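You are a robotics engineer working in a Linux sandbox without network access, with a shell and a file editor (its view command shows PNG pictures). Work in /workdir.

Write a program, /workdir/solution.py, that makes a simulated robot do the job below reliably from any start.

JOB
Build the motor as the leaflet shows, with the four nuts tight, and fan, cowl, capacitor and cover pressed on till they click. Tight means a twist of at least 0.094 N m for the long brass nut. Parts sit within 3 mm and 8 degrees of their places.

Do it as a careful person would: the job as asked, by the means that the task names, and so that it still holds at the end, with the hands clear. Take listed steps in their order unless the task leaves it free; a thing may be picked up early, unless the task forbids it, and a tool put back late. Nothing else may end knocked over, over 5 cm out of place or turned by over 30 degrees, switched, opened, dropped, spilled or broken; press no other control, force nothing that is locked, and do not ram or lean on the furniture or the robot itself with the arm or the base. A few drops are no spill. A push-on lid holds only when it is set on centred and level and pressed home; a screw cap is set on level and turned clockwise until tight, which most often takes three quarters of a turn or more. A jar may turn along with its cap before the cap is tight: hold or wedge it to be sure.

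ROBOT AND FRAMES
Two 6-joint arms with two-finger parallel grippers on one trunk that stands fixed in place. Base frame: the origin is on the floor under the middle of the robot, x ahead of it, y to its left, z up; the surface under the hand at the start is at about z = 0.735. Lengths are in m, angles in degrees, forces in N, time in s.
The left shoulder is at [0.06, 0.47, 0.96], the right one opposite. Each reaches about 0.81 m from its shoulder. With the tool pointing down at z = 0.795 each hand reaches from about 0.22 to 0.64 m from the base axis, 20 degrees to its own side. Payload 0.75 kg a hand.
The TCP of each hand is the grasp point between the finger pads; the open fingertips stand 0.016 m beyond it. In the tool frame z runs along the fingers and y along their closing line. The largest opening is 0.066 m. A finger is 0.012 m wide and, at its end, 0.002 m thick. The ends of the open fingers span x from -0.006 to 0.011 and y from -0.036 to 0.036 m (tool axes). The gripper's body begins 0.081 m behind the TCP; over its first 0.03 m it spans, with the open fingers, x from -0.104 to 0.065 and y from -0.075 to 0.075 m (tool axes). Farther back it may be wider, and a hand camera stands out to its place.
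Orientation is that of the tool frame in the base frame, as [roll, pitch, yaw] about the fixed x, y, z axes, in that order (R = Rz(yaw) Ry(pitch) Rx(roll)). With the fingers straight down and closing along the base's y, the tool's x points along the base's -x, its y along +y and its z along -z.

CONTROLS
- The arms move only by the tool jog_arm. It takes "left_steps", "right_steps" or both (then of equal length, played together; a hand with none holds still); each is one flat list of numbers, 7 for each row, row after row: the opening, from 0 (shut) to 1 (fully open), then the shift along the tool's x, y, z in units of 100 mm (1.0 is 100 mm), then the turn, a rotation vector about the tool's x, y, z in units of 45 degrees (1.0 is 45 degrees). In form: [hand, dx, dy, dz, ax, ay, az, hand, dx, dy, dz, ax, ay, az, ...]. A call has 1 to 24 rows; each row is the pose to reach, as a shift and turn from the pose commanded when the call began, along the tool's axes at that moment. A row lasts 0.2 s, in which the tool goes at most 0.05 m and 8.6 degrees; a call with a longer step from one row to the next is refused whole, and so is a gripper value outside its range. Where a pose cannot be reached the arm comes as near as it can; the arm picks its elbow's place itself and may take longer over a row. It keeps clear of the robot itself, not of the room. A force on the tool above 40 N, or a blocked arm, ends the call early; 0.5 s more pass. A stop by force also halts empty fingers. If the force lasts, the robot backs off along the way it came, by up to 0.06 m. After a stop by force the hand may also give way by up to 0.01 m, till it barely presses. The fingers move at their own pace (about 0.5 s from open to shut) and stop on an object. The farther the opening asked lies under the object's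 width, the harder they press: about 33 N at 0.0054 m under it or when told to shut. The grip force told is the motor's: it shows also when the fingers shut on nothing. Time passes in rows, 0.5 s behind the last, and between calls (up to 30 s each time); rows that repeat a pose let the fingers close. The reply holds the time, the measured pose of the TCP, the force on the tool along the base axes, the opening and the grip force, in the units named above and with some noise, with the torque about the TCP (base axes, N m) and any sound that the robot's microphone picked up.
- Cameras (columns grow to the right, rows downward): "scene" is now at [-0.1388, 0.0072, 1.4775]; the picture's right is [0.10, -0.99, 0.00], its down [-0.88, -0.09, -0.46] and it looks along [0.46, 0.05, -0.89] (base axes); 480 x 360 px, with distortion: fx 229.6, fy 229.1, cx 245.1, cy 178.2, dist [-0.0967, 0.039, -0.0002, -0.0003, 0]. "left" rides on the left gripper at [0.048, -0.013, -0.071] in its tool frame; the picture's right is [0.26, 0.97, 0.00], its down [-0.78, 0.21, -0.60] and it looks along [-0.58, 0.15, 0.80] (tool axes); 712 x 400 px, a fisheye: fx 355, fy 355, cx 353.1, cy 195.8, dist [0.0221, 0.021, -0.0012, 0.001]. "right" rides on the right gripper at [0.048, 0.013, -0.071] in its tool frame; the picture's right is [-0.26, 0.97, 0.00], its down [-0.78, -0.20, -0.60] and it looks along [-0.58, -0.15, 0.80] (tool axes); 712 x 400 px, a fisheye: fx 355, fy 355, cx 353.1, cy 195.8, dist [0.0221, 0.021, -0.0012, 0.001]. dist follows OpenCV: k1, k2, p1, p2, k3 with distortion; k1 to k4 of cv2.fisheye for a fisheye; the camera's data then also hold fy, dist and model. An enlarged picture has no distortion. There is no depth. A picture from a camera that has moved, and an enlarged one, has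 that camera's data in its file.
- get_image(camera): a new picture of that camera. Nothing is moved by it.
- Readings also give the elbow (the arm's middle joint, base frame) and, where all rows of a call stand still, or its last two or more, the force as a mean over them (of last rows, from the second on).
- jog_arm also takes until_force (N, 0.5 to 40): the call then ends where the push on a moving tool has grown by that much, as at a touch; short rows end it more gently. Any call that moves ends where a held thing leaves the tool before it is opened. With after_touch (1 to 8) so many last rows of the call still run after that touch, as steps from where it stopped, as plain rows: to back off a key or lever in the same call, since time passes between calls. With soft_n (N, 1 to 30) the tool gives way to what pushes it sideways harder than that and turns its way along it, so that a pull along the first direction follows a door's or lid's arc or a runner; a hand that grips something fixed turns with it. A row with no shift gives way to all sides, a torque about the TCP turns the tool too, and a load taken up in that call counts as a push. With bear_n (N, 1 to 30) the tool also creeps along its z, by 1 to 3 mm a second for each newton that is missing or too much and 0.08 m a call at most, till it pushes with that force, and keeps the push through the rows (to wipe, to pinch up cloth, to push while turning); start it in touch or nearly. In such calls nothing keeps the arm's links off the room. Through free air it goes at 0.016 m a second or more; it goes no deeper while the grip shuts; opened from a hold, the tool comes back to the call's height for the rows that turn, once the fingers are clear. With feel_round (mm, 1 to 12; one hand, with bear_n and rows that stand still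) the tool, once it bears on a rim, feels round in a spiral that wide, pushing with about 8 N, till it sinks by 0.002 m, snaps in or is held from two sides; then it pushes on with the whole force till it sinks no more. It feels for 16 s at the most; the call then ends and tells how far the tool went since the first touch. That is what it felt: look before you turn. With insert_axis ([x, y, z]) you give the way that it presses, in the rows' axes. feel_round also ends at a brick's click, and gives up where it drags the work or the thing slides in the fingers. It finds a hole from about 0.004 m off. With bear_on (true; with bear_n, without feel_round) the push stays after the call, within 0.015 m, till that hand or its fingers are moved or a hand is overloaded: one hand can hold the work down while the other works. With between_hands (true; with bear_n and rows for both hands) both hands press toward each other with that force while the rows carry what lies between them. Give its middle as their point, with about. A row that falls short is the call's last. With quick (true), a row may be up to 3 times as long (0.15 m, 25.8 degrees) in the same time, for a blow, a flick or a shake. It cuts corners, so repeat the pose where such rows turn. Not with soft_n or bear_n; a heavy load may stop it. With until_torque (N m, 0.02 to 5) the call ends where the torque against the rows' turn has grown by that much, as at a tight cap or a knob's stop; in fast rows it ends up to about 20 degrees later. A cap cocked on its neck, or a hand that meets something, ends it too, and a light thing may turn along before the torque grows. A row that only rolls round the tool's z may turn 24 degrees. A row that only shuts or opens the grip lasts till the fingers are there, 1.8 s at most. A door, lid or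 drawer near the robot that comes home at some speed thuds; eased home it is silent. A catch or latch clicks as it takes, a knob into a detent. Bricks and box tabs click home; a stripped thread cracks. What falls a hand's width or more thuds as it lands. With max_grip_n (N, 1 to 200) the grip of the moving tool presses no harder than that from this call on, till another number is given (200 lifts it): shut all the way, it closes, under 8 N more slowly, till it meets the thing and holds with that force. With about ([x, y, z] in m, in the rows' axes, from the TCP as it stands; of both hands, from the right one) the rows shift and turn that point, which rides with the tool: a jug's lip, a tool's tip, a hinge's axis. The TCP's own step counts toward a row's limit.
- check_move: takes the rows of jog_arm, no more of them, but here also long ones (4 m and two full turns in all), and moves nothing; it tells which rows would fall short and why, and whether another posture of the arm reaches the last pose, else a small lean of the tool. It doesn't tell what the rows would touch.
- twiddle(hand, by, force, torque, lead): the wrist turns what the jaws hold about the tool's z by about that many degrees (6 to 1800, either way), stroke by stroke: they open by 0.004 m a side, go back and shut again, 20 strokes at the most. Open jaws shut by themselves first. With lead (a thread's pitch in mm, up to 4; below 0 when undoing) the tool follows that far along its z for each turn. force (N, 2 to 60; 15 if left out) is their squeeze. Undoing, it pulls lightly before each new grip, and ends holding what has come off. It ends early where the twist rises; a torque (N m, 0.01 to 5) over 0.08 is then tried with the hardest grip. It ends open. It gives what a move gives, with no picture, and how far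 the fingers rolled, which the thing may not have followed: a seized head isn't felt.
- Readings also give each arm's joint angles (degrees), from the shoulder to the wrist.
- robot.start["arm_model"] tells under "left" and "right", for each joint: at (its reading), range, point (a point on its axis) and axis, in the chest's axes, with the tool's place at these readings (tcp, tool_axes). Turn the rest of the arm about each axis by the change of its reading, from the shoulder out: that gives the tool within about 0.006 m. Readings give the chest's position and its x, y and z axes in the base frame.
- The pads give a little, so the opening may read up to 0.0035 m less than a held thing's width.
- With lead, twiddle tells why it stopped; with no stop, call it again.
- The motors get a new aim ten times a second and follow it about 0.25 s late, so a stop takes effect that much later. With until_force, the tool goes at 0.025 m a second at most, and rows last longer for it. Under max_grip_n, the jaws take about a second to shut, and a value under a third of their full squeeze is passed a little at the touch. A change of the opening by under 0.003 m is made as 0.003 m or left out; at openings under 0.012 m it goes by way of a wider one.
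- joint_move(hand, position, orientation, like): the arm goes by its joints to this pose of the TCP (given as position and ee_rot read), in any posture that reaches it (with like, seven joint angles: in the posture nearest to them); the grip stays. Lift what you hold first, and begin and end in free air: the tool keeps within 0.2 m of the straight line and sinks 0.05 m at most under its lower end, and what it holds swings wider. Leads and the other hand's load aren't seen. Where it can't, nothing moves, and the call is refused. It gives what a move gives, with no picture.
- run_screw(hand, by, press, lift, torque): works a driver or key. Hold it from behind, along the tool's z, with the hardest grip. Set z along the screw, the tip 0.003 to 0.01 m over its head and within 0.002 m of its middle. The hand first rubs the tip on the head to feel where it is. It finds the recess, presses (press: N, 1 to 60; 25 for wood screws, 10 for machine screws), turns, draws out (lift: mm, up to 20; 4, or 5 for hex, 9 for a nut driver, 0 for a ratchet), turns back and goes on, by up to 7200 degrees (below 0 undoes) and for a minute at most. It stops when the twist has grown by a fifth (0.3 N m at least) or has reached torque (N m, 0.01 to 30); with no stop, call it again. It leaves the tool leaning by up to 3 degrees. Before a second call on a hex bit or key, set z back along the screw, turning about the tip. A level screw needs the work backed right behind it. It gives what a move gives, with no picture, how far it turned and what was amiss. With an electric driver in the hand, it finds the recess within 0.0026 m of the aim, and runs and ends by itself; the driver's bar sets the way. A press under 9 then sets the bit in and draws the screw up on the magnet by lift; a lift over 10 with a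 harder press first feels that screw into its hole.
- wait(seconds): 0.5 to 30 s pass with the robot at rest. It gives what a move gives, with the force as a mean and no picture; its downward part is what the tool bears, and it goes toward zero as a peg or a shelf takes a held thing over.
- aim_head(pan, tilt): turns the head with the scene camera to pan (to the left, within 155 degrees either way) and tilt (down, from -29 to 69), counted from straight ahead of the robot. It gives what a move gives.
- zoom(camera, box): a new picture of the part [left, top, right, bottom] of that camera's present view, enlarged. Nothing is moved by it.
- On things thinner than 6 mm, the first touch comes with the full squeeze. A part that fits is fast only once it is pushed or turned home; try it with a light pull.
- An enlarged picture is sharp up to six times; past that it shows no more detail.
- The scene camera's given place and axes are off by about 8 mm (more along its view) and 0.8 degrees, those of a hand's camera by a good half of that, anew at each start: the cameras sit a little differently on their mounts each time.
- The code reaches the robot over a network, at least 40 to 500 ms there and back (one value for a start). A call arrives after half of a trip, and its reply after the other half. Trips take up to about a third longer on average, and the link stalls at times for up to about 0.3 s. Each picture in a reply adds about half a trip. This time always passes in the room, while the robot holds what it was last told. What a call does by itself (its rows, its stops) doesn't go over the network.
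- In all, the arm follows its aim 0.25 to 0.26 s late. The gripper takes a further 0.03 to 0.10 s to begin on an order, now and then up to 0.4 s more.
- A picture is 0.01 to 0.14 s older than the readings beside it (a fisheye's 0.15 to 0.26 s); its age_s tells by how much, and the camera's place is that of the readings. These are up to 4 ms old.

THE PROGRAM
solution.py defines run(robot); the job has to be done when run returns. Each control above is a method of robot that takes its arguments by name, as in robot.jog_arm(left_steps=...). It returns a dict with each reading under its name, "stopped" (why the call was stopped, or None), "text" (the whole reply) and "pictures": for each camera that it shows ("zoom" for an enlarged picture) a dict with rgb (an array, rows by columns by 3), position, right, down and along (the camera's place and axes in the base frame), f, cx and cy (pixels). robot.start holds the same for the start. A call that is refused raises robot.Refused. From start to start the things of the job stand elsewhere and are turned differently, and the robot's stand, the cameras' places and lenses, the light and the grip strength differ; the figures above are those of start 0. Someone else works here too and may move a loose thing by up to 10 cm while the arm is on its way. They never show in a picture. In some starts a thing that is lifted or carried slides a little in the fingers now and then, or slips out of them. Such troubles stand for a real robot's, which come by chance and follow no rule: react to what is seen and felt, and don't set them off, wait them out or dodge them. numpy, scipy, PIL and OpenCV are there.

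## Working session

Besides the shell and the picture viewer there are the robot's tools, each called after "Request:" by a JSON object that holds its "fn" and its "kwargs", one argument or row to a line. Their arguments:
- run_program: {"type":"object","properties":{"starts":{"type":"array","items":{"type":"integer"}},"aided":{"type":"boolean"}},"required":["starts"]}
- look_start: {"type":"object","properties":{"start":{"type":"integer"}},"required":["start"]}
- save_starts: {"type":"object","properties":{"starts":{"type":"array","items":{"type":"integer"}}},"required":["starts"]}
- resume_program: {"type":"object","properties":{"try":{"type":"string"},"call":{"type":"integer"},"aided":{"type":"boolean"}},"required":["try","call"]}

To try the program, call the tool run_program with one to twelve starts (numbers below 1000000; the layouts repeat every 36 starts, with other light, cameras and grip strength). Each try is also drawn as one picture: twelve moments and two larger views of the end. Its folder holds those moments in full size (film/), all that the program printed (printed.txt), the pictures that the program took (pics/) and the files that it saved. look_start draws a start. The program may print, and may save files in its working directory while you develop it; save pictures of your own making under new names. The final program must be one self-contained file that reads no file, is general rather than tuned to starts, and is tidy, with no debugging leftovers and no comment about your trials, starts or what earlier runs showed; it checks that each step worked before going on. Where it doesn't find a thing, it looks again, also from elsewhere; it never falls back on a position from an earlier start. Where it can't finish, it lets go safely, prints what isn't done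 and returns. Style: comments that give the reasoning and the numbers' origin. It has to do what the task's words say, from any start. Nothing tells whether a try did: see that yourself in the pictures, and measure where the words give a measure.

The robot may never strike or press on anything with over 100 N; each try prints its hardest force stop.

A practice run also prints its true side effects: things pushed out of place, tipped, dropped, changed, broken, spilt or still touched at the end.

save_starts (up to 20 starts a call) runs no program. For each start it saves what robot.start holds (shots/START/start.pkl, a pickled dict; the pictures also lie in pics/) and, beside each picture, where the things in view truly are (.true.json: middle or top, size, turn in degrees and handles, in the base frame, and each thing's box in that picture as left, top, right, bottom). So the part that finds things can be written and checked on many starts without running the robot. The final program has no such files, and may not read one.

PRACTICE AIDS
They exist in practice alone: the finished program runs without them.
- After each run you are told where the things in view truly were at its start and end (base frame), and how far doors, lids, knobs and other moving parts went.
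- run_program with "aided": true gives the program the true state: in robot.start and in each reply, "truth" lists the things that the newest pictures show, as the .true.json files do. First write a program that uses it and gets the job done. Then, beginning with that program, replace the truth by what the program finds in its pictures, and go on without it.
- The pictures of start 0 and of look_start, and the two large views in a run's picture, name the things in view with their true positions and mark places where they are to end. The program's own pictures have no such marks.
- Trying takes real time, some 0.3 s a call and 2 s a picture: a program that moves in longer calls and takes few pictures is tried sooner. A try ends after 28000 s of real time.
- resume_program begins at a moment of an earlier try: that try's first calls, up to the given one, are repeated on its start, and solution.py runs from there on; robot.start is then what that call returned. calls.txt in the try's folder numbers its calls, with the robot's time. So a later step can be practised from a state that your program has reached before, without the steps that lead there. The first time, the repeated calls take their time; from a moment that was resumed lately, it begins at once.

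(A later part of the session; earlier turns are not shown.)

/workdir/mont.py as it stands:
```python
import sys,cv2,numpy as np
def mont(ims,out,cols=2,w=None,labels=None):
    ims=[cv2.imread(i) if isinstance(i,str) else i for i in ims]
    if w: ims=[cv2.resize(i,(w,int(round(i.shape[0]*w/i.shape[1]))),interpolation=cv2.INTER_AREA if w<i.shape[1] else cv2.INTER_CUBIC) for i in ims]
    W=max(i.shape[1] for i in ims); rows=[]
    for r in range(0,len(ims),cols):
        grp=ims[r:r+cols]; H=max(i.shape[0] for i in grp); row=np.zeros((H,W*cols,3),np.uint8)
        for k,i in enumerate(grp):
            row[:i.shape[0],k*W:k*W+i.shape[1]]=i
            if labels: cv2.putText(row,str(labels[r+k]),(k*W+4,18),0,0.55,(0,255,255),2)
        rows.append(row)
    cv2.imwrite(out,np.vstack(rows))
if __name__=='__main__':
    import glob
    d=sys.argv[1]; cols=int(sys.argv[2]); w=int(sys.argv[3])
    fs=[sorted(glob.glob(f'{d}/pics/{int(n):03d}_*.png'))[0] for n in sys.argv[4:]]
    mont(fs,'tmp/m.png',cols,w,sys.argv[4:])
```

```bash
cd /workdir; cat src/m9_a_fit.py
```

```text
# ---------------------------------------------------------------- taking parts up and putting them in

HOVER = 28 * MM  # how far above its work a hand waits and looks


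class Fitter(Workshop):
    """Takes parts up and puts them in. A hand's `plan` tells how it holds its load and where that is to go."""

    def inspect(self, arm, part, T=None):
        """Look at a part; if there is room, from just where the tool will go in to take it at T."""
        roomy = T is not None and self.bench.room(apply(backed(T, LOOK_FROM), hand_points(arm.JAWS))) > 8 * MM
        q = arm.posture(backed(T, LOOK_FROM)) if roomy else viewpoint(self.bench, arm, part)
        if q is None:
            raise Trouble(f"the {arm.side} hand cannot look at the {part.kind.name}")
        self.park(self.other(arm))
        self.shape_hand(arm, arm.JAWS)
        self.move(arm, q)
        self.locate(arm, part)

    def grip(self, plan, T, way):
        """Close the hand on a part, with the tool at T, coming from the direction `way`."""
        arm, part, grasp = plan.arm, plan.part, plan.grasp
        arm.close_in(T, grasp.pad, way, 1.1 * MM, depth_counts=1)
        if 0 < grasp.height < 1 * MM:  # for a thin ring on the tray, the fingertips have to be right down
            arm.bear(grasp.pad, 2)
        arm.set_jaws(0, max_grip_n=part.kind.squeeze)
        print("   grip", d6(difference(inverse(T) @ arm.tool, np.eye(4))), "width %.1f force %.1f" % (arm.width / MM, arm.reading("finger_force")))  # DEV
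        if abs(arm.width - grasp.width) > 4 * MM:
            raise Trouble(f"the fingers missed the {part.kind.name}")
        slip = inverse(arm.tool) @ T
        slip[1, 3] -= apply(slip, grasp.pad)[1]  # the jaws centre it between them
        arm.load, arm.plan, arm.held, arm.gripped = part, plan, slip @ inverse(grasp.tool), arm.width

    def take(self, plan):
        arm, grasp = plan.arm, plan.grasp
        T = plan.pick
        way = UP if plan.from_above else -T[:3, 2]
        self.park(self.other(arm))
        self.shape_hand(arm, grasp.wide)
        if np.linalg.norm(apply(arm.tool, grasp.pad) - apply(T, grasp.pad) - 40 * MM * way) > 15 * MM or arm.tool[:3, 1] @ T[:3, 1] < 0.98:
            self.move(arm, arm.posture(shifted(T, 30 * MM * way)))
        self.grip(plan, T, way)
        T = arm.tool
        if plan.drag.any():
            arm.glide(shifted(T, 12 * MM * UP), 6 * MM)
            arm.glide(shifted(T, plan.drag + 15 * MM * UP), 10 * MM)
        arm.glide(shifted(T, plan.drag + 30 * MM * UP), 6 * MM, hold=1)

    def sight_load(self, plan, at_motor=True):
        """Measure how the load sits in the fingers; returns how far that is from what was thought."""
        arm, part, kind = plan.arm, plan.part, plan.part.kind
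        expected = part.pose = arm.tool @ arm.held
        views, doubt = self.views_of(part, self.eyes if at_motor else [arm], at_motor), spread(1.5, 1.5, 2, 2)
        slid = [seek(view, kind.shape, [expected], 7 * MM, 0.6 * MM, level=False)[0] for view in views]
        T, agree = self.measure(part, views, doubt, [expected] + slid)
        if agree < 0.6:  # it may have swung about the line between the pads
            pad = arm.tool @ pose(plan.grasp.pad)
            swung = [pad @ pose(R=rot_y(a * DEG)) @ inverse(pad) @ expected for a in range(-45, 46, 5)]
            T, agree = self.measure(part, views, doubt, [T] + [seek(view, kind.shape, swung, 10 * MM, 0.6 * MM, level=False)[0] for view in views])
        # The jaws cannot tell a thing as thin as a fan's blade from nothing.
        if arm.gripped < 2 * MM and agree < (0.45 if arm.width < 0.4 * MM else 0.25):
            arm.lose_load()
        if agree > 0.35:
            part.pose, arm.held = T, inverse(arm.tool) @ T
        plan.grasp = copy.copy(plan.grasp)
        plan.grasp.tool = inverse(arm.held)
        return departure(kind, part.pose, expected)

    def plan_load(self, arm, goal, afresh=False):
        """Where to take the load, as it truly sits in the fingers: where it was to go if possible, else to a free spot."""
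        old, part = arm.plan, arm.load
        moved = self.sight_load(old, at_motor=False)

        def plan_to(target):
            return plan_placing(self.bench, arm, part, old.grasp, target)

        plan = Plan(np.inf) if afresh else plan_to(old.goal) or (old if moved < 3 * MM else Plan(np.inf))
        for onward in (goal if goal and goal.kind is part.kind else None, None):
            plan = plan or plan_via_spot(self.bench, self.arms, part, onward, plan_to)
        if not plan:  # it is set down as it hangs
            at = min(free_spots(self.bench, part, [arm]), key=lambda at: np.linalg.norm(at - part.middle[:2]), default=part.middle[:2])
            plan = Plan(0, part, Spot(part.kind, at, lies(part.pose), None), arm, old.grasp, part.pose[:3, :3])
        arm.plan = plan
        return plan

    def fetch(self, goal, afresh):
        """Get a part for a goal into a hand in such a way that it can be put there; returns the plan for that.

        With `afresh`, a part that is already held is set down and taken anew.
        """
        seen = []
        for _ in range(16):
            for arm in self.arms:
                if arm.load:
                    plan = self.plan_load(arm, goal, afresh)
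                    print("  carry", describe(plan))  # DEV
                    if plan.goal is goal:
                        return plan
                    self.set_aside(plan)
                    seen = []
            parts, afresh = self.bench.loose(goal.kind), False
            plan = (plan_job(self.bench, self.arms, [part for part, _ in seen[-1:] if part in parts], goal)
                    or plan_job(self.bench, self.arms, parts, goal))
            if plan: print("  plan t=%.0f" % self.link.readings["time_s"], describe(plan))  # DEV
            unseen = [part for part in parts if all(part is not other for other, _ in seen)]
            if (plan.part, plan.arm) in seen:
                self.take(plan)
            elif plan:
                self.inspect(plan.arm, plan.part, None if plan.from_above else plan.pick)
                seen.append((plan.part, plan.arm))
            elif unseen:  # that there is no grasp may be due to a badly known pose
                seen.append((unseen[0], self.by_reach(unseen[0].middle)[0]))
                self.inspect(*seen[-1][::-1])
            else:
                break
        raise Trouble(f"no {goal.kind.name} is to be {'had' if self.bench.loose(goal.kind) else 'seen'}")

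    def height(self, plan):
        """The height of the part's foot, going by the hand."""
        return (apply(plan.arm.tool, plan.grasp.pad) - apply(plan.tool(0), plan.grasp.pad))[2]

    def sink(self, plan, T, floor):
        """Go straight down from T, where a fine approach has ended, till the part's foot is at the height `floor` or
        the hand is held up; returns whether it got there."""
        arm = plan.arm
        top = now = self.height(plan)
        gone, free = 0.0, arm.borne
        while now - floor > 0.6 * MM:
            # The arm gives about 1 mm for 1.7 N, so 6 mm at a time cannot build up much force unnoticed.
            step = np.clip(now - floor + 0.5 * MM, 2 * MM, 6 * MM)
            arm.run_along(T, -UP, np.linspace(gone, gone + step, 4) / MM)
            gone, before, now = gone + step, now, self.height(plan)
            print("    sink", apply(inverse(self.bench.base) @ arm.tool @ inverse(plan.grasp.tool), np.zeros(3)) / MM, "short %.1f" % ((gone - top + now) / MM), arm.reading("contact_force"))  # DEV
            free = min(free, arm.borne)
            if before - now > 0.6 * step:
                top = now + gone
            elif gone - (top - now) > (3 if arm.borne > free + 4 else 6.5) * MM:
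                return False
        return True

    def let_go(self, plan):
        arm = plan.arm
        arm.load = None
        arm.set_jaws(plan.grasp.loose)
        self.link.call("wait", seconds=0.5)
        arm.glide(shifted(arm.tool, 25 * MM * UP), 6 * MM, hold=1)

    def set_aside(self, plan):
        arm, spot = plan.arm, plan.goal
        self.park(self.other(arm))
        self.move(arm, arm.posture(plan.tool(spot.clear)))
        self.sight_load(plan, at_motor=False)
        T = plan.tool(4 * MM)
        arm.close_in(T, plan.grasp.pad, within=3 * MM)
        self.sink(plan, T, -2 * MM)
        arm.bear(plan.grasp.pad, 0)
        plan.part.pose = spot.rest(plan.R)
        self.let_go(plan)

    def bring(self, plan, z, sweep=0.0):
        """Take the hand to a little above where it has its part at the height z, and the other hand's camera to watch."""
        arm, part, goal = plan.arm, plan.part, plan.goal
        above = plan.tool(max(goal.clear, z + HOVER))
        q = arm.posture(above)
        if self.meets_other(arm, q) or self.meets_other(arm, arm.posture(plan.tool(z, sweep))):
            self.park(self.other(arm))
        self.move(arm, q)
        self.track_motor(arm)
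        if goal.clear > z + HOVER + 8 * MM:
            arm.glide(plan.tool(z + HOVER), 8 * MM)
        if arm.load:
            part.pose = goal.pose(z, plan.R)
        self.watch(arm, part, [plan.tool(z), plan.tool(z, sweep), plan.tool(goal.home, sweep / 2), above])

    def lean_of(self, goal):
        """How far the top of the part at a goal stands beside its place."""
        if goal is None or self.gap(goal) is None:
            return np.zeros(3)
        return (apply(goal.part.pose, goal.kind.height * UP) - goal.pose(0)[:3, 3]) * [1, 1, 0]

    def lower(self, plan):
        """Lower the load into its place, as far as it goes without force."""
        arm, part, goal = plan.arm, plan.part, plan.goal
        # If it is held up again and again, the aim is tried a little to each side.
        nudges = [np.array([x, y, 0]) * MM for x, y in ((0, 0), (0, 0), (1, 0), (-1, 0), (0, 1), (0, -1))]
        attitude, slid = plan.tool(0)[:3, :3], self.sight_load(plan)
        aim = self.lean_of(goal.onto)
        for attempt in range(9):
            if slid > 4 * MM or np.linalg.norm(rot_vector(plan.tool(0)[:3, :3] @ attitude.T)) > 6 * DEG:
                raise Trouble(f"the {part.kind.name} has shifted in the fingers")
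            T = shifted(plan.tool(max(goal.entry + 2.5 * MM, goal.release)), aim + nudges[0])
            arm.close_in(T, arm.held[:3, 3])
            slid = self.sight_load(plan)
            if np.linalg.norm((part.pose[:3, 3] - goal.pose(0)[:3, 3] - aim - nudges[0])[:2]) > goal.within + 0.15 * attempt * MM:
                continue
            down = self.sink(plan, T, goal.release)
            if self.height(plan) < goal.caught or down:
                if goal.release == goal.home or not down:
                    arm.bear(plan.grasp.pad, 0)
                return
            arm.glide(plan.tool(goal.entry + HOVER), 6 * MM)
            nudges, slid, aim = nudges[1:] + nudges[:1], self.sight_load(plan), self.lean_of(goal.onto)
        raise Trouble(f"the {part.kind.name} does not go in")

    def insert(self, plan):
        part, goal = plan.part, plan.goal
        self.bring(plan, goal.entry)
        self.link.clicked = False
        try:
            self.lower(plan)
        except Trouble as trouble:
            if plan.arm.load:
                raise
            print(trouble)  # right over its place, so it may well have fallen in
        part.pose = goal.pose(np.clip(self.height(plan), goal.home, max(goal.entry, goal.release)), plan.R)
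        goal.part, goal.plan, part.fitted = part, plan, True
        self.let_go(plan)

    def gap(self, goal):
        """How far the part that has been let go at a goal stands above its place; None if it is not seen there."""
        part, kind, before = goal.part, goal.kind, goal.part.pose
        if not self.eyes:
            self.gather_round(part)
        R, top = rot_z(yaw_of(inverse(goal.site) @ before)), max(before[2, 3], goal.home) + 3 * MM
        guesses = [goal.pose(z, R @ rot_z(spin)) for z in np.linspace(goal.home, top, 2 + int((top - goal.home) / (2.5 * MM)))
                   for spin in (turns(kind, 2.5 * MM) if kind in (NUT, FAN) else [0])]
        part.pose = goal.pose((before[2, 3] + goal.home) / 2)
        views = self.views_of(part, self.eyes)
        part.pose = goal.pose(before[2, 3] if kind is NUT else goal.home)
        T, agree = self.measure(part, views, spread(0.6, 2, 3, 8), guesses)
        there = agree > 0.48 and np.linalg.norm((T - goal.pose(0))[:2, 3]) < 3.5 * MM and T[2, 3] > goal.home - 1.5 * MM
        part.pose = T if there else before
        return T[2, 3] - goal.home + kind.radius * max(0, tilt_of(T) - 2 * DEG) if there else None

    def reach_for(self, goal, grasp_at, sweep=0.0):
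        """Bring an empty hand to above the part that stands at a goal; returns the plan."""
        z = max(goal.part.pose[2, 3], goal.home)
        for heights in ([z, goal.home], [z]):
            plans = [plan_touch(self.bench, [arm], goal, grasp_at, heights, sweep) for arm in self.arms]
            plan = min(plans, key=lambda plan: plan.cost - 0.5 * (plan.arm in self.eyes[:1]))
            if plan:
                print("  touch t=%.0f" % self.link.readings["time_s"], describe(plan))  # DEV
                self.shape_hand(plan.arm, plan.grasp.loose)
                self.bring(plan, z, sweep)
                return plan
        raise Trouble(f"no hand can get at the {goal.kind.name} on the motor")

    def tamp(self, goal, width, most):
        """Press on a part's top with the fingertips, harder and harder, up to `most` newtons or a click."""
        plan = self.reach_for(goal, lambda lean: Tamp(goal.kind, lean, width))
        arm, pad, force = plan.arm, plan.grasp.pad, 6.0
        T = plan.tool(max(goal.part.pose[2, 3], goal.home) + 3.5 * MM)
        arm.close_in(T, pad, within=0.9 * MM)
        self.sink(plan, T, goal.home - 1 * MM)
        for _ in range(9):
            arm.bear(pad, force)
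            print("    press %.0f" % force, (apply(arm.tool, pad) - apply(plan.tool(goal.home), pad)) / MM, arm.reading("contact_force"))  # DEV
            astray = self.height(plan) < goal.home - 3 * MM or np.linalg.norm((apply(arm.tool, pad) - apply(T, pad))[:2]) > 5 * MM
            if self.link.clicked or astray or arm.borne > most - 1.5:
                break
            force = min(force + np.clip(most - arm.borne, 2, 6), most + 5)
        arm.bear(pad, 0)
        arm.glide(shifted(arm.tool, 25 * MM * UP), 6 * MM, hold=1)
        self.shape_hand(arm, max(width, 30 * MM))

    def strayed(self, goal):
        """Does a part that is not seen at its goal turn up somewhere on the bench?"""
        part, missing = goal.part, self.bench.missing(goal.kind)
        self.bench.parts.remove(part)
        try:
            self.survey()
        finally:
            if self.bench.missing(goal.kind) > missing:
                self.bench.parts.append(part)
            else:
                goal.part = None
        return goal.part is None

    def seat(self, goal):
        """See to it that the part which has been let go at a goal is home."""
        # Push fits go home under 24 N at most, and the force reading is off by some newtons; the others only slide.
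        presses = list(zip(itertools.cycle(goal.tamps), (31, 35) if goal.clicks else (12, 20)))
        while not (goal.clicks and self.link.clicked):
            gap = self.gap(goal)
            if not goal.clicks and gap is not None and gap < goal.slack:
                break
            if presses:
                width, force = presses.pop(0)
                self.tamp(goal, width * MM, force)
            elif gap is None and self.strayed(goal):
                raise Trouble(f"the {goal.kind.name} has not stayed in its place")
            elif goal.clicks or (gap or 0) > 2.6 * MM:
                goal.stuck = True
                raise Trouble(f"the {goal.kind.name} is stuck short of its place")
            else:
                break
        for done in filter(None, (goal, goal.onto)):
            z = done.part.pose[2, 3] if done.kind is NUT else done.home
            done.part.pose = done.pose(z, done.plan.R if done.fold else rot_z(yaw_of(inverse(done.site) @ done.part.pose)))

    def extract(self, goal):
        """Take a stuck part out again, the way that it went in."""
        plan, part = goal.plan, goal.part
        arm, z, goal.stuck = plan.arm, part.pose[2, 3], False
        self.shape_hand(arm, plan.grasp.loose)
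        self.bring(plan, z)
        self.grip(plan, plan.tool(z), UP)
        arm.load, free = None, arm.borne
        arm.glide(shifted(arm.tool, 6 * MM * UP), 2 * MM)
        if free - arm.borne > part.kind.weight + 8:
            arm.bear(plan.grasp.pad, 0)
            raise Trouble(f"the {goal.kind.name} does not come out with a light pull")
        arm.load, goal.part, part.fitted = part, None, False
        arm.glide(plan.tool(goal.entry + HOVER), 4 * MM)

    def free_hands(self):
        for arm in self.arms:
            if not arm.load and arm.opening == 0:
                arm.set_jaws(arm.width + 6 * MM)
                self.link.call("wait", seconds=0.5)
            self.withdraw(arm, self.bulk(arm))

    def persist(self, work):
        """Do a piece of work; after a mishap get the hands clear, look at the bench and try again."""
        for attempt in range(8):
            try:
                if attempt:
                    self.free_hands()
                    if attempt % 2 == 0 or not any(arm.load for arm in self.arms):
                        self.survey()
                return work(attempt)
            except Trouble as trouble:
                print(f"{trouble}; trying again")
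                last = trouble
        raise last

    def put_in(self, goal, attempt):
        if goal.stuck:
            self.extract(goal)
        if goal.part is None:
            self.insert(self.fetch(goal, afresh=attempt % 3 == 2))
        self.seat(goal)

    def stand_down(self):
        """Set down what is held, and draw both hands back."""
        self.free_hands()
        for arm in self.arms:
            if arm.load:
                self.set_aside(self.plan_load(arm, None, afresh=True))
        for arm in self.eyes[::-1] + self.arms:
            self.park(arm)
```

```bash
cd /workdir; cat src/m9_b_job.py
```

```text
# ---------------------------------------------------------------- the nuts

FLAT = 60 * DEG
LEAD = 1 * MM / 6  # what a nut sinks for each flat: the M6 thread has a pitch of 1 mm


class Mechanic(Fitter):
    """Also runs the nuts down, a flat at a time: over the motor a hand has to lean, so its wrist cannot spin them."""

    def stroke(self, plan, z, sinks, steps):
        """Take a new grip on the nut at the height z and turn it on, while the hand `sinks`; returns whether it resisted.

        A nut that resists wedges the jaws apart. For that its corners need the grip force (about 33 N) times a flat's
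        length (7.45 mm): some 0.25 N m, well over the 0.094 N m that are asked for. The turn is made in several
        `steps`, so that it stops there: once past the corners, the jaws would twist the nut back.
        """
        arm = plan.arm
        path = [arm.posture(plan.tool(z - sinks * min(1, 3 * share), share * FLAT)) for share in np.linspace(0, 1, 9)]
        back = arm.aims_for(path[:plan.turned][::-1] or path[:1], path[plan.turned])
        aims = [arm.aim] + back + back[-1:] * 2
        arm.drive(aims, [plan.grasp.loose / arm.JAWS] * (len(aims) - 1) + [0], max_grip_n=NUT.squeeze)
        narrowest, plan.turned = arm.width, 0
        if not 10 * MM < narrowest < 16 * MM:
            raise Trouble("the fingers missed the nut")
        widths = [narrowest]  # DEV
        for aims in np.array_split(arm.aims_for(path[1:], path[0]), steps):
            arm.drive(aims)
            plan.turned += len(aims)
            widths.append(arm.width)  # DEV
            if arm.width > narrowest + 0.45 * MM:
                break
            narrowest = min(narrowest, arm.width)
        print("    stroke z %.1f" % (z / MM), np.array(widths) / MM, (apply(arm.tool, plan.grasp.pad) - apply(plan.tool(z), plan.grasp.pad)) / MM, arm.reading("contact_force"), arm.reading("ft_torque"))  # DEV
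        return arm.width > narrowest + 0.45 * MM

    def nut_height(self, goal, expected):
        """The height of a nut's foot as the cameras see it, or else as expected."""
        goal.part.pose = goal.pose(expected, rot_z(yaw_of(inverse(goal.site) @ goal.part.pose)))
        return expected if self.gap(goal) is None else goal.part.pose[2, 3]

    def run_down(self, goal, snug=False):
        """Turn a nut till it is tight, or if only `snug` till it is nearly down; returns how many strokes that took."""
        def wrench(lean):
            grasp = Grasp(NUT, 0, lean, 12.9 * MM, 0, NUT.grip)
            grasp.loose = grasp.width + 8 * MM  # the corners pass with 3 mm to spare on each side
            return grasp

        plan = self.reach_for(goal, wrench, FLAT)
        z, strokes, stalled = self.nut_height(goal, goal.part.pose[2, 3]), 0, 0
        plan.arm.close_in(plan.tool(z), plan.grasp.pad, within=0.8 * MM)
        tight = False
        while not tight and not (snug and z < goal.home + 0.75 * MM):
            near = z < goal.home + 1.1 * MM and not snug
            count = 8 if near else int(np.clip(round((z - goal.home - (0.6 if snug else 0.9) * MM) / LEAD), 1, 12))
            start = z
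            for _ in range(count):
                # Till the thread has caught, the hand bears on it with a few newtons.
                starting = z > goal.home + 4 * MM and (stalled or strokes < 4)
                tight = self.stroke(plan, z, 2 * MM if starting else LEAD, 4 if near or stalled else 1)
                strokes, z = strokes + 1, max(z - LEAD, goal.home)
                if tight:
                    break
            seen = self.nut_height(goal, z)
            stalled = stalled + 1 if near or seen > z + 0.6 * (start - z) + 0.3 * MM else 0
            z = seen if stalled else (z + seen) / 2
            goal.part.pose[2, 3] = z
            if z > goal.home + 2.6 * MM and (stalled > 1 or stalled and tight):
                goal.stuck = True
                raise Trouble("a nut does not run down its rod")
            tight &= z < goal.home + 2.6 * MM
            if stalled > 3 and not tight:
                raise Trouble("a nut does not get tight")
        self.let_go(plan)
        return strokes

    def screw_on(self, goal, attempt, snug=False):
        if goal.stuck or goal.part is None or attempt:
            self.put_in(goal, attempt)
        return self.run_down(goal, snug)

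    def fit_nuts(self, goals):
        """Fit the four nuts, crosswise.

        A nut that is tightened alone tips the end shield over the stator's rim. So the first one waits just above its
        washer till the opposite one is tight. Then all are gone over, till four in a row no longer turn.
        """
        first, opposite, *others = goals
        self.persist(lambda attempt: self.screw_on(first, attempt, snug=True))
        firm = 0
        for goal in [opposite, first, *others] * 4:
            strokes = self.persist(lambda attempt: self.screw_on(goal, attempt))
            print("nut done in", strokes, "strokes t=%.0f" % self.link.readings["time_s"])  # DEV
            firm = firm + 1 if strokes <= 1 else 1
            if firm == 4:
                break


# ---------------------------------------------------------------- the job

def leaflet(site):
    """The leaflet's steps after the base, each as its name and its goals. The heights follow from the parts' sizes."""
    rods = [rectangle(ROD, ROD, 0)[k][:2] for k in (0, 2, 1, 3)]
    rotor = Goal(site, ROTOR, (0, 0), 147, 59, 17.3, 17.3, caught=45, slack=2.5, tamps=[0])
    return [
        ("wave spring", [Goal(site, SPRING, (0, 0), 147, 53, 56.5, 41.9, slack=3, tamps=[17])]),
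        ("lower bearing", [Goal(site, BEARING, (0, 0), 147, 51.2, 48, 43.3, tamps=[15])]),
        ("stator", [Goal(site, STATOR, (0, 0), 147, 46.75, 41.65, 41.65, slack=2.2, tamps=[55])]),
        ("rotor", [rotor]),
        ("upper bearing", [Goal(site, BEARING, (0, 0), 172, 144, 103.3, 103.3, tamps=[15], onto=rotor)]),
        ("top end shield", [Goal(site, SHIELD, (0, 0), 165, 135, 103.6, 103.6, caught=124, fold=4, tamps=[30])]),
        # A held washer catches in the thread, but one that falls onto the rod's tip centres itself.
        ("washers", [Goal(site, WASHER, rod, 160, 131.9, 135.5, 119.5, within=0.6, slack=2, tamps=[8.5]) for rod in rods]),
        ("nuts", [Goal(site, NUT, rod, 160, 131.9, 127.6, 121.65, slack=8, tamps=[0]) for rod in rods]),
        ("slinger ring", [Goal(site, SLINGER, (0, 0), 172, 143.5, 127.4, 127.4, slack=1.5, tamps=[12.5])]),
        ("fan", [Goal(site, FAN, (0, 0), 172, 143.5, 138, 133.2, caught=142, tamps=[0], clicks=True)]),
        ("cowl", [Goal(site, COWL, (0, 0), 172, 147, 121, 119.65, tamps=[20, 55], clicks=True)]),
        ("cover", [Goal(site, COVER, BOX, 64, 34, 33, 27.6, fold=2, tamps=[20], clicks=True)]),
        ("capacitor", [Goal(site, CAPACITOR, CUP, 58, 27.85, 13, 7.8, tamps=[8], clicks=True)])]


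def run(robot):
    try:
        mechanic = Mechanic(robot)
    except Trouble as trouble:
        print(f"Nothing is done: {trouble}.")
        return
    steps = leaflet(mechanic.bench.base)
    try:
        mechanic.persist(lambda attempt: attempt or mechanic.survey())
        while steps:
            goals = steps[0][1]
            if goals[0].kind is NUT:
                mechanic.fit_nuts(goals)
            else:
                for goal in goals:
                    mechanic.persist(lambda attempt: mechanic.put_in(goal, attempt))
            steps.pop(0)
    except Trouble as trouble:
        print(f"Not done: {', '.join(name for name, _ in steps)} ({trouble}).")
    try:
        mechanic.stand_down()
    except Trouble as trouble:
        print(f"The hands are not clear: {trouble}.")
```

```bash
cd /workdir; cp solution.py runs/018_solution.py; cp -r src src_v5; cat devlog.py; cat dev.py | head -70; ls runs | tail -15; ls runs/018_start13 | head; du -sh runs/018_start13
```

```text
import pickle, time, traceback, os, base64, zlib
np.set_printoptions(precision=2, suppress=True, linewidth=200)
def d6(d): return f"{d[:3]*1000} {np.degrees(d[3:])}"
class Log:
    def __init__(s, robot): s.r=robot; s.log=[('start',{},robot.start)]; s.start=robot.start; s.Refused=robot.Refused; s.notes=[]; s.truth={}
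    def __getattr__(s, n):
        def f(**k):
            t0=time.time(); rep=getattr(s.r,n)(**k); keep=dict(rep); keep['real']=time.time()-t0
            if rep.get('pictures'): keep['pictures']={c:{a:b for a,b in p.items() if a!='rgb'} for c,p in rep['pictures'].items()}
            s.log.append((n,k,keep)); return rep
        return f
    def note(s, tag, **k): s.notes.append((len(s.log)-1,tag,k))
    def save(s): pickle.dump((s.log,s.notes),open('log.pkl','wb'))
def _globals_by_id(): return {id(v):k for k,v in globals().items() if isinstance(v,(Kind,Shape,Goal,type)) or callable(v)}
def freeze(obj):
    import io; names=_globals_by_id()
    class P(pickle.Pickler):
        def persistent_id(s,o):
            if isinstance(o,Log): return ('robot',)
            if isinstance(o,(Kind,Shape)) and id(o) in names: return ('g',names[id(o)])
            if isinstance(o,type) and o.__module__==Kind.__module__: return ('g',o.__name__)
            if isinstance(o,np.ndarray) and o.ndim==3 and o.size>50000: return ('z',o.shape,str(o.dtype))
            if isinstance(o,dict) and 'truth' in o: return ('d',pickle.dumps({k:v for k,v in o.items() if k not in('truth','pictures')}))
        def reducer_override(s,o):
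            if type(o).__module__==Kind.__module__ and not isinstance(o,type): return (object.__new__,(type(o),),o.__dict__)
            return NotImplemented
    b=io.BytesIO(); P(b,2).dump(obj); return base64.b64encode(zlib.compress(b.getvalue())).decode()
def thaw(text,robot):
    import io
    class U(pickle.Unpickler):
        def persistent_load(s,p): return robot if p[0]=='robot' else globals()[p[1]] if p[0]=='g' else np.zeros(p[1],p[2]) if p[0]=='z' else pickle.loads(p[1])
    return U(io.BytesIO(zlib.decompress(base64.b64decode(text)))).load()
def checkpoint(robot,name,obj):
    robot.wait(seconds=0.5); robot.note('checkpoint',name=name,state=freeze(obj)); robot.save()
def run(robot):
    t0=time.time(); c0=time.process_time(); robot=Log(robot)
    try: main(robot)
    except Exception: print(traceback.format_exc()); say(traceback.format_exc()[-300:])
    robot.save(); say('calls',len(robot.log),'real %.0f cpu %.0f'%(time.time()-t0,time.process_time()-c0))
import builtins
_out=open('out.txt','w')
def print(*a,**k): builtins.print(*a,file=_out,flush=True)
def say(*a): print(*a); builtins.print(*a)

def describe(pl):
    T=pl.tool(0)
    return (f"{pl.part.kind.name} {pl.arm.side} lean {pl.grasp.lean/DEG:.0f} head {np.degrees(np.arctan2(-T[0,1],T[1,1])):.0f} cost {pl.cost:.1f}"+(f" drag {pl.drag/MM}" if pl.drag is not None and pl.drag.any() else '')
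            +' above'*pl.from_above+(f" -> spot {pl.goal.at/MM} lying {pl.goal.lying} tilt {tilt_of(pl.R)/DEG:.0f}" if isinstance(pl.goal,Spot) else '')+(' ahead %.1f'%(pl.grasp.style[2]/MM) if pl.grasp.style[2] else ''))
import glob,pickle,json,sys,time
from mont import mont
for f in sorted(glob.glob('/workdir/src/m[0-9]_*.py')): exec(compile(open(f).read(),f,'exec'))
np.set_printoptions(precision=2,suppress=True,linewidth=200)
from scipy.optimize import least_squares
def load(d): return pickle.load(open(glob.glob(f'/workdir/runs/{d}/log.pkl')[0],'rb'))
def jr(side,rep):
    m=1 if side=='right' else -1
    return np.radians(np.array(rep[side+'_joint angles'])[[0,1,3,4,5,6]]*[m,1,1,m,1,m])
def tr(side,rep): return pose(rep[side+'_position'],Rotation.from_euler('xyz',rep[side+'_ee_rot'],degrees=True).as_matrix())
def paint(view,items,s=1,gamma=1.0):
    im=cv2.resize(view.rgb[:,:,::-1],None,fx=s,fy=s,interpolation=cv2.INTER_CUBIC)
    if gamma!=1: im=(255*(im/255.)**gamma).astype(np.uint8)
    cols=[(0,255,0),(0,0,255),(255,255,0),(255,0,255),(0,255,255)]
    for k,(shape,T) in enumerate(items):
        for u,v in view.outline(shape,T)[1]: cv2.circle(im,(int(round(((u+.5)*s-.5)*16)),int(round(((v+.5)*s-.5)*16))),14,cols[k%5],-1,cv2.LINE_AA,4)
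    return im
def d6(d): return f"{d[:3]*1000} {np.degrees(d[3:])}"
def bundle(items,make,D,reaches,spread,fixed=(),verbose=True):
    """items: list of dict(view,T,key,arg); poses shared by key; make(D,arg)->Shape. Joint fit of dims and poses."""
    keys=[k for k in D if k not in fixed]; D=dict(D); pk=sorted(set(i['key'] for i in items),key=str); T0={i['key']:i['T'] for i in items}; T=dict(T0)
    for reach in reaches:
        A=[];B=[];W=[];S=[]
        for it in items:
            v=it['view']; X=T[it['key']]; sh=make(D,it.get('arg')); eye=apply(inverse(X),v.camera[:3,3])
            P0,tg=sh.outline(eye); P=apply(X,P0); uv=v.project(P); ok=~sh.hides(P0,eye,0.1*MM)&v.contains(uv)&~v.blocked(P)
            if ok.sum()<6: continue
            P=P[ok]; uv=uv[ok]; al=unit(v.project(P+1e-4*tg[ok]@X[:3,:3].T)-uv); n=np.c_[al[:,1],-al[:,0]]
            sc=v.pixels_per_metre(P.mean(0)); off,st=v.edges_near(uv,n,max(2,reach*sc))
            pull=np.column_stack([((v.project(P+d)-uv)*n).sum(1)/1e-4 for d in 1e-4*np.eye(3)])/sc
            J=np.zeros((len(P),len(keys)+6*len(pk))); j=len(keys)+6*pk.index(it['key']); J[:,j:j+6]=np.c_[pull,np.cross(P-X[:3,3],pull)]
            for j,k in enumerate(keys):
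                J[:,j]=((apply(X,make({**D,k:D[k]+0.01},it.get('arg')).outline(eye)[0])[ok]-P)*pull).sum(1)/0.01/MM
            A.append(J);B.append(off/sc);W.append(np.clip((st-.1)/.4,0,1)*it.get('w',1));S.append(np.full(len(P),max(reach/3,.6/sc)))
        A,B,W,S=map(np.concatenate,(A,B,W,S)); x=np.zeros(A.shape[1])
        K=np.r_[np.full(len(keys),1/(3*MM)**2),np.tile(1/np.square(spread),len(pk))]; x0=np.r_[np.zeros(len(keys)),np.concatenate([difference(T[k],T0[k]) for k in pk])]
        for _ in range(5):
            w=W/(1+((B-A@x)/S)**2)**2/(0.4*MM)**2; H=A.T*w@A+np.diag(K); x=np.linalg.solve(H,A.T@(w*B)-K*x0)
        for j,k in enumerate(keys): D[k]+=x[j]/MM
        for j,k in enumerate(pk): T[k]=nudged(T[k],x[len(keys)+6*j:][:6])
    sd=np.sqrt(np.diag(np.linalg.inv(H)))/MM
    if verbose: print('med res mm',np.median(np.abs(B-A@x)[W>.5])/MM,{k:f'{D[k]:.2f}~{sd[j]:.2f}' for j,k in enumerate(keys)})
    return D,T
class Pic(dict):
    def __missing__(s,k):
        if k=='rgb': return cv2.imread(s['file'])[:,:,::-1].copy()
        raise KeyError(k)
def load2(d):
    d=glob.glob(f'/workdir/runs/{d}')[-1]; log,notes=pickle.load(open(d+'/log.pkl','rb'))
    fs=[f for f in sorted(glob.glob(d+'/pics/*.png'),key=lambda f:int(f.split('/')[-1].split('_')[0]))]
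    n=sum(len(r.get('pictures') or {}) for m,k,r in log[1:]); fs=fs[len(fs)-n:]; i=0
    for m,k,r in log[1:]:
        for c in (r.get('pictures') or {}): r['pictures'][c]=Pic(r['pictures'][c],file=fs[i]); i+=1
    return log,notes
def noted_view(log,note):
    i,tag,k=note; v=View(list(log[i][2]['pictures'].values())[0],k['camera']); v.tool=k.get('tool')
    if 'width' in k: v.blockers=[(hand_solids(k['width']),k['tool'])]
    return v
def state(run,name):
    import base64,zlib,io
    log,notes=load(run); k=[n for n in notes if n[1]=='checkpoint' and n[2]['name']==name][-1]
    class U(pickle.Unpickler):
        def persistent_load(s,p): return None if p[0]=='robot' else globals()[p[1]] if p[0]=='g' else np.zeros(p[1],p[2]) if p[0]=='z' else pickle.loads(p[1])
    return U(io.BytesIO(zlib.decompress(base64.b64decode(k[2]['state'])))).load(),log,notes
017_start8
017_start9
018_solution.py
018_start0
018_start1
018_start10
018_start12
018_start13
018_start2
018_start3
018_start4
018_start5
018_start6
018_start7
018_start8
calls.txt
film
film.png
log.pkl
out.txt
pics
printed.txt
solution.py
196M	runs/018_start13
```

```bash
cd /workdir; cat mock.py; for s in 0 1 2 3 4 5 6 7 8 10 12 13; do echo "== $s"; grep -v "^ *$" runs/018_start$s/printed.txt | cut -c1-170 | tail -12; done
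```

```text
"""python3 mock.py LAYOUT...: the whole job against an ideal kinematic robot with perfect sight (checks flow and planning only)"""
from dev import *
import builtins,traceback,io,os
src=open('devlog.py').read(); exec(src[src.index('def describe'):])
KK={k.name:k for k in KIT}; VERB=os.environ.get('V')
log0=load2('017_start0')[0]; START=log0[0][2]
class Mock:
    class Refused(Exception): pass
    def __init__(s,M,L):
        s.M=M; s.t=0; s.calls=0; s.pics=0; s.cmd={k:rest_joints(k) for k in SHOULDER}; s.q=dict(s.cmd); s.w={k:.066 for k in SHOULDER}; s.block=0; s.fz=0; s.heard=None; s.arms={}; s.rise=0
        s.start=s.reply(); s.start['pictures']={k:{**p,'rgb':np.zeros((400,712,3),np.uint8)} for k,p in START['pictures'].items()}; s.minapart=(1,0)
    def note(s,*a,**k): pass
    def reply(s):
        r={'stopped':None,'text':'','time_s':s.t}
        for k in SHOULDER:
            T=forward(k,s.q[k]); r.update({k+'_position':T[:3,3].tolist(),k+'_ee_rot':Rotation.from_matrix(T[:3,:3]).as_euler('xyz',degrees=True).tolist(),k+'_gripper_width':s.w[k],k+'_contact_force':[0,0,s.fz],k+'_ft_torque':[0,0,0],k+'_finger_force':0,k+'_joint angles':[0]*7})
        if s.heard: r['heard']=s.heard; s.heard=None
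        s.calls+=1; s.t+=.3; return r
    def settle(s,k):
        a=s.arms.get(k); c=s.cmd[k]+(a.sag(s.q[k]) if a else 0); c=s.cmd[k]+(a.sag(c) if a else 0); s.q[k]=np.clip(s.q[k],c-Arm.PLAY,c+Arm.PLAY)
    def joint_move(s,hand,position,orientation,like): s.cmd[hand]=joints_for(hand,pose(position,Rotation.from_euler('xyz',orientation,degrees=True).as_matrix())); s.settle(hand); s.t+=2; return s.reply()
    def wait(s,seconds): s.t+=seconds; return s.reply()
    def jog_arm(s,**k):
        side='left' if 'left_steps' in k else 'right'; rows=np.reshape(k[side+'_steps'],(-1,7)); T0=forward(side,s.cmd[side]); assert len(rows)<=24; last=np.zeros(7)
        for r in rows:
            assert np.linalg.norm(r[1:4]-last[1:4])<=.5 and np.linalg.norm(rot_vector(rot(r[4:]*45*DEG)@rot(last[4:]*45*DEG).T))<8.6*DEG; last=r
            s.cmd[side]=joints_for(side,T0@nudged(np.eye(4),np.r_[r[1:4]*.1,r[4:]*45*DEG])); s.settle(side); w=max(r[0]*.066,s.block if r[0]==0 else 0); s.t+=.2+(.6 if abs(w-s.w[side])>.002 else 0); s.w[side]=w
            if len(s.arms)==2: s.minapart=min(s.minapart,(apart(*[arm_points(a,s.q[a.side]) for a in s.arms.values()]),s.t))
        if s.rise and 'max_grip_n' not in k and rows[-1][0]==0: s.w[side]+=.001
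        s.t+=.5; return s.reply()
def job(n):
    seed,n=divmod(n,100); rng=np.random.default_rng(seed*100+n); M,L=pickle.load(open(f'tmp/lay{n}.pkl','rb')); R=Mock(M,L); G=vars(sys.modules['dev']); G['describe']=describe; out=[]
    G['print']=(builtins.print if VERB else lambda *a,**k: out.append(' '.join(map(str,a))))
    class H:
        def __init__(s,link): s.stand=pose(-M)
        def views(s): R.t+=3; return []
    def cal(arm,stand):
        arm.geometry=Geometry(arm.side,stand); R.arms[arm.side]=arm; R.t+=30
        if seed: arm.geometry._set(np.r_[rng.normal(0,1.8*DEG,6),np.zeros(12)])
        arm.eye=arm.given_eye=inverse(tr(arm.side,START))@arm.lens.given
    class S:
        def __init__(s,b,views): s.b=b
        def run(s,believed,enough):
            s.b.parts+= believed if len(believed)+len(s.b.parts)>8 else [Part(KK[k],T) for k,T in L]; return []
    class V:
        def __init__(s,arm): s.tool=arm.tool; s.camera=arm.tool@arm.eye; s.blockers=[]; R.pics+=1; R.t+=.5
    G.update(Head=H,calibrate=cal,Search=S,fit=lambda items,T,*a,**k:(T,.9),seek=lambda v,sh,g,*a,**k:(g[0],.9)); Arm.look=lambda s,*a: V(s)
    class Mech(MechanicReal):
        nz={}
        def grip(s,plan,T,way): R.block=plan.grasp.width-.7*MM; super().grip(plan,T,way)
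        def let_go(s,plan): R.block=0; R.rise=0; super().let_go(plan)
        def stroke(s,plan,z,sinks,steps):
            g=plan.goal; R.block=12.2*MM; s.nz[g]=max(s.nz.get(g,127.7*MM)-LEAD,g.home); R.rise=s.nz[g]<=g.home; return super().stroke(plan,z,sinks,steps)
        def measure(s,part,views,doubt,guesses):
            if not part.fitted: return part.pose,.9
            g=[g for _,gs in s.steps for g in gs if g.part is part][0]
            z=s.nz.get(g,127.7*MM) if g.kind is NUT else g.home+(2.4*MM+g.slack*(g.kind is not SPRING) if (g.clicks or seed>1) and not getattr(g,'tamped',0) else 0)
            return g.pose(z,guesses[0][:3,:3]),.9
        def tamp(s,g,w,f): g.tamped=1; R.click=g.clicks; super().tamp(g,w,f); R.click=0
    def bear(s,point,force):
        R.fz=force; R.heard='snap' if force>17 and getattr(R,'click',0) else None; s.drive([s.aim]*4)
    Arm.bear=bear; G['Mechanic']=Mech
    def leaf(site): Mech.steps=leafletReal(site); return list(Mech.steps)
    G['leaflet']=leaf; t0=time.time()
    try: run(R)
    except Exception: out.append(traceback.format_exc())
    builtins.print('==',seed,n,M[:2],'sim %.0f s, calls %d, pics %d, cpu %.0f, arms apart %.0f at %.0f'%(R.t,R.calls,R.pics,time.time()-t0,R.minapart[0]/MM,R.minapart[1]))
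    last=''
    for l in out:
        w=l.split(); key=' '.join(w[2:]) if w[0] in('plan','touch') else ''
        if w[0] in('plan','touch','carry'):
            if (float(w[w.index('cost')+1])>8 or 'spot' in l) and key!=last: builtins.print(l)
            last=key
        elif not l.startswith(' ') and w[0] not in('nut',) and 'missing []' not in l: builtins.print(l[:1500])
MechanicReal,leafletReal=Mechanic,leaflet
for n in map(int,sys.argv[1:]): job(n)
== 0
  t=1021 the nut is not where it was
  t=1447 the fan has slipped out of the fingers
  t=1628 the fan has not stayed in its place
  t=1682 the fan has slipped out of the fingers
  t=1741 the fan has slipped out of the fingers
FAILED fan Trouble('the fan has slipped out of the fingers')
time cap
spri 196, bear 288, stat 386, roto 498, bear 577, shie 675, wash 1007, nuts 1335, ring 1401, cowl 1866
calls 907 real 2310 cpu 187
== 1
  t=1167 no clear way for the left hand
  t=1167 no clear way for the left hand
  t=1343 the fan has slipped out of the fingers
  t=1382 the fan has slipped out of the fingers
  t=1423 the fan has slipped out of the fingers
  t=1461 the fan has slipped out of the fingers
FAILED fan Trouble('the fan has slipped out of the fingers')
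FAILED cover TypeError("unsupported operand type(s) for +: 'NoneType' and 'float'")
stand_down TypeError("unsupported operand type(s) for +: 'NoneType' and 'float'")
FAILED capacitor TypeError("unsupported operand type(s) for +: 'NoneType' and 'float'")
spri 159, bear 231, stat 292, roto 364, bear 484, shie 540, wash 810, nuts 1244, ring 1305, cowl 1552
calls 1029 real 2268 cpu 252
== 2
  t=1379 the nut has shifted in the fingers
  t=1386 the nut has shifted in the fingers
  t=1648 the fan has slipped out of the fingers
  t=1706 the fan has slipped out of the fingers
  t=1753 the fan has slipped out of the fingers
  t=1807 the fan has slipped out of the fingers
FAILED fan Trouble('the fan has slipped out of the fingers')
time cap
spri 216, bear 354, stat 456, roto 552, bear 624, shie 791, wash 1102, nuts 1536, ring 1608
calls 963 real 2351 cpu 210
== 3
  t=1143 the fan has slipped out of the fingers
  t=1187 the fan has slipped out of the fingers
  t=1241 the fan has slipped out of the fingers
  t=1284 the fan has slipped out of the fingers
FAILED fan Trouble('the fan has slipped out of the fingers')
  t=1510 the cover is stuck short of its place
  t=1636 the cover is stuck short of its place
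  t=1677 the cover does not come out with a light pull
  t=1777 the cover is stuck short of its place
FAILED cover Trouble('the cover is stuck short of its place')
spri 186, bear 254, stat 340, roto 407, bear 477, shie 546, wash 825, nuts 1051, ring 1104, cowl 1389, capa 1876
calls 1153 real 2661 cpu 218
== 4
  t=235 out of the left arm's reach
  t=235 out of the left arm's reach
FAILED capacitor Trouble("out of the left arm's reach")
stand_down Trouble("out of the left arm's reach")
spri 140, bear 203
ile "solution.py", line 2135, in set_aside
    self.move(arm, arm.posture(plan.tool(spot.clear)))
                   ~~~~~~~~~~~^^^^^^^^^^^^^^^^^^^^^^^
  File "solution.py", line 806, in posture
    raise Trouble(f"out of the {self.side} arm's reach")
<run_path>.Trouble: out of the left arm's reach
calls 191 real 445 cpu 50
== 5
  t=1167 the fan has slipped out of the fingers
  t=1214 the fan has slipped out of the fingers
  t=1262 the fan has slipped out of the fingers
  t=1308 the fan has slipped out of the fingers
FAILED fan Trouble('the fan has slipped out of the fingers')
  t=1549 the cover is stuck short of its place
  t=1666 the cover is stuck short of its place
  t=1843 the cover is stuck short of its place
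time cap
spri 170, bear 254, stat 324, roto 392, bear 476, shie 545, wash 793, nuts 1057, ring 1128, cowl 1407
calls 1116 real 2647 cpu 191
== 6
  t=286 the stator has shifted in the fingers
  t=485 the top end shield is not where it was
  t=1235 the fan has slipped out of the fingers
  t=1372 the fan has not stayed in its place
  t=1410 the fan has slipped out of the fingers
  t=1448 the fan has slipped out of the fingers
FAILED fan Trouble('the fan has slipped out of the fingers')
  t=1647 the cover is stuck short of its place
time cap
spri 153, bear 220, stat 311, roto 377, bear 470, shie 578, wash 856, nuts 1112, ring 1195, cowl 1530, cove 1738, capa 1901
calls 1139 real 2663 cpu 245
== 7
  t=1318 no nut is to be had
  t=1370 no nut is to be had
  t=1428 no nut is to be had
FAILED nuts Trouble('no nut is to be had')
  t=1560 the fan has slipped out of the fingers
  t=1617 the fan has slipped out of the fingers
  t=1648 no fan is to be had
  t=1672 no fan is to be had
FAILED fan Trouble('no fan is to be had')
time cap
spri 166, bear 333, stat 428, roto 521, bear 606, shie 679, wash 1016, ring 1517, cowl 1808
calls 926 real 2505 cpu 285
== 8
  t=301 the rotor has slipped out of the fingers
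  t=797 the washer has slipped out of the fingers
  t=1200 the fan has slipped out of the fingers
  t=1242 the fan has slipped out of the fingers
  t=1277 the fan has slipped out of the fingers
  t=1296 no fan is to be had
FAILED fan Trouble('no fan is to be had')
  t=1324 the cowl has shifted in the fingers
spri 150, bear 216, stat 280, roto 386, bear 457, shie 514, wash 881, nuts 1094, ring 1161, cowl 1374, cove 1447, capa 1555
calls 1026 real 2264 cpu 190
== 10
  t=1019 no clear way for the left hand
  t=1176 the fan has slipped out of the fingers
  t=1221 the fan has slipped out of the fingers
  t=1265 the fan has slipped out of the fingers
  t=1309 the fan has slipped out of the fingers
FAILED fan Trouble('the fan has slipped out of the fingers')
  t=1528 the cover is stuck short of its place
  t=1683 the cover is stuck short of its place
  t=1868 the cover is stuck short of its place
time cap
spri 168, bear 276, stat 337, roto 406, bear 494, shie 588, wash 824, nuts 1086, ring 1141, cowl 1425
calls 1178 real 2694 cpu 206
== 12
  t=1057 the fan has slipped out of the fingers
  t=1104 the fan has slipped out of the fingers
  t=1138 the fan has slipped out of the fingers
  t=1157 no fan is to be had
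FAILED fan Trouble('no fan is to be had')
  t=1347 no clear way for the right hand
  t=1347 no clear way for the right hand
spri 157, bear 221, stat 283, roto 359, bear 422, shie 484, wash 747, nuts 951, ring 1018, cowl 1245, cove 1455, capa 1534
calls 897 real 2150 cpu 221
== 13
  t=559 the bearing is not where it was
  t=597 the bearing is not where it was
FAILED upper bearing Trouble('the bearing is not where it was')
  t=1031 the nut is not where it was
  t=1378 the fan has slipped out of the fingers
  t=1446 the fan has slipped out of the fingers
  t=1664 the fan has not stayed in its place
  t=1734 the fan has slipped out of the fingers
FAILED fan Trouble('the fan has slipped out of the fingers')
time cap
spri 145, bear 235, stat 292, roto 353, shie 654, wash 956, nuts 1282, ring 1342, cowl 1825
calls 1135 real 2439 cpu 229
```

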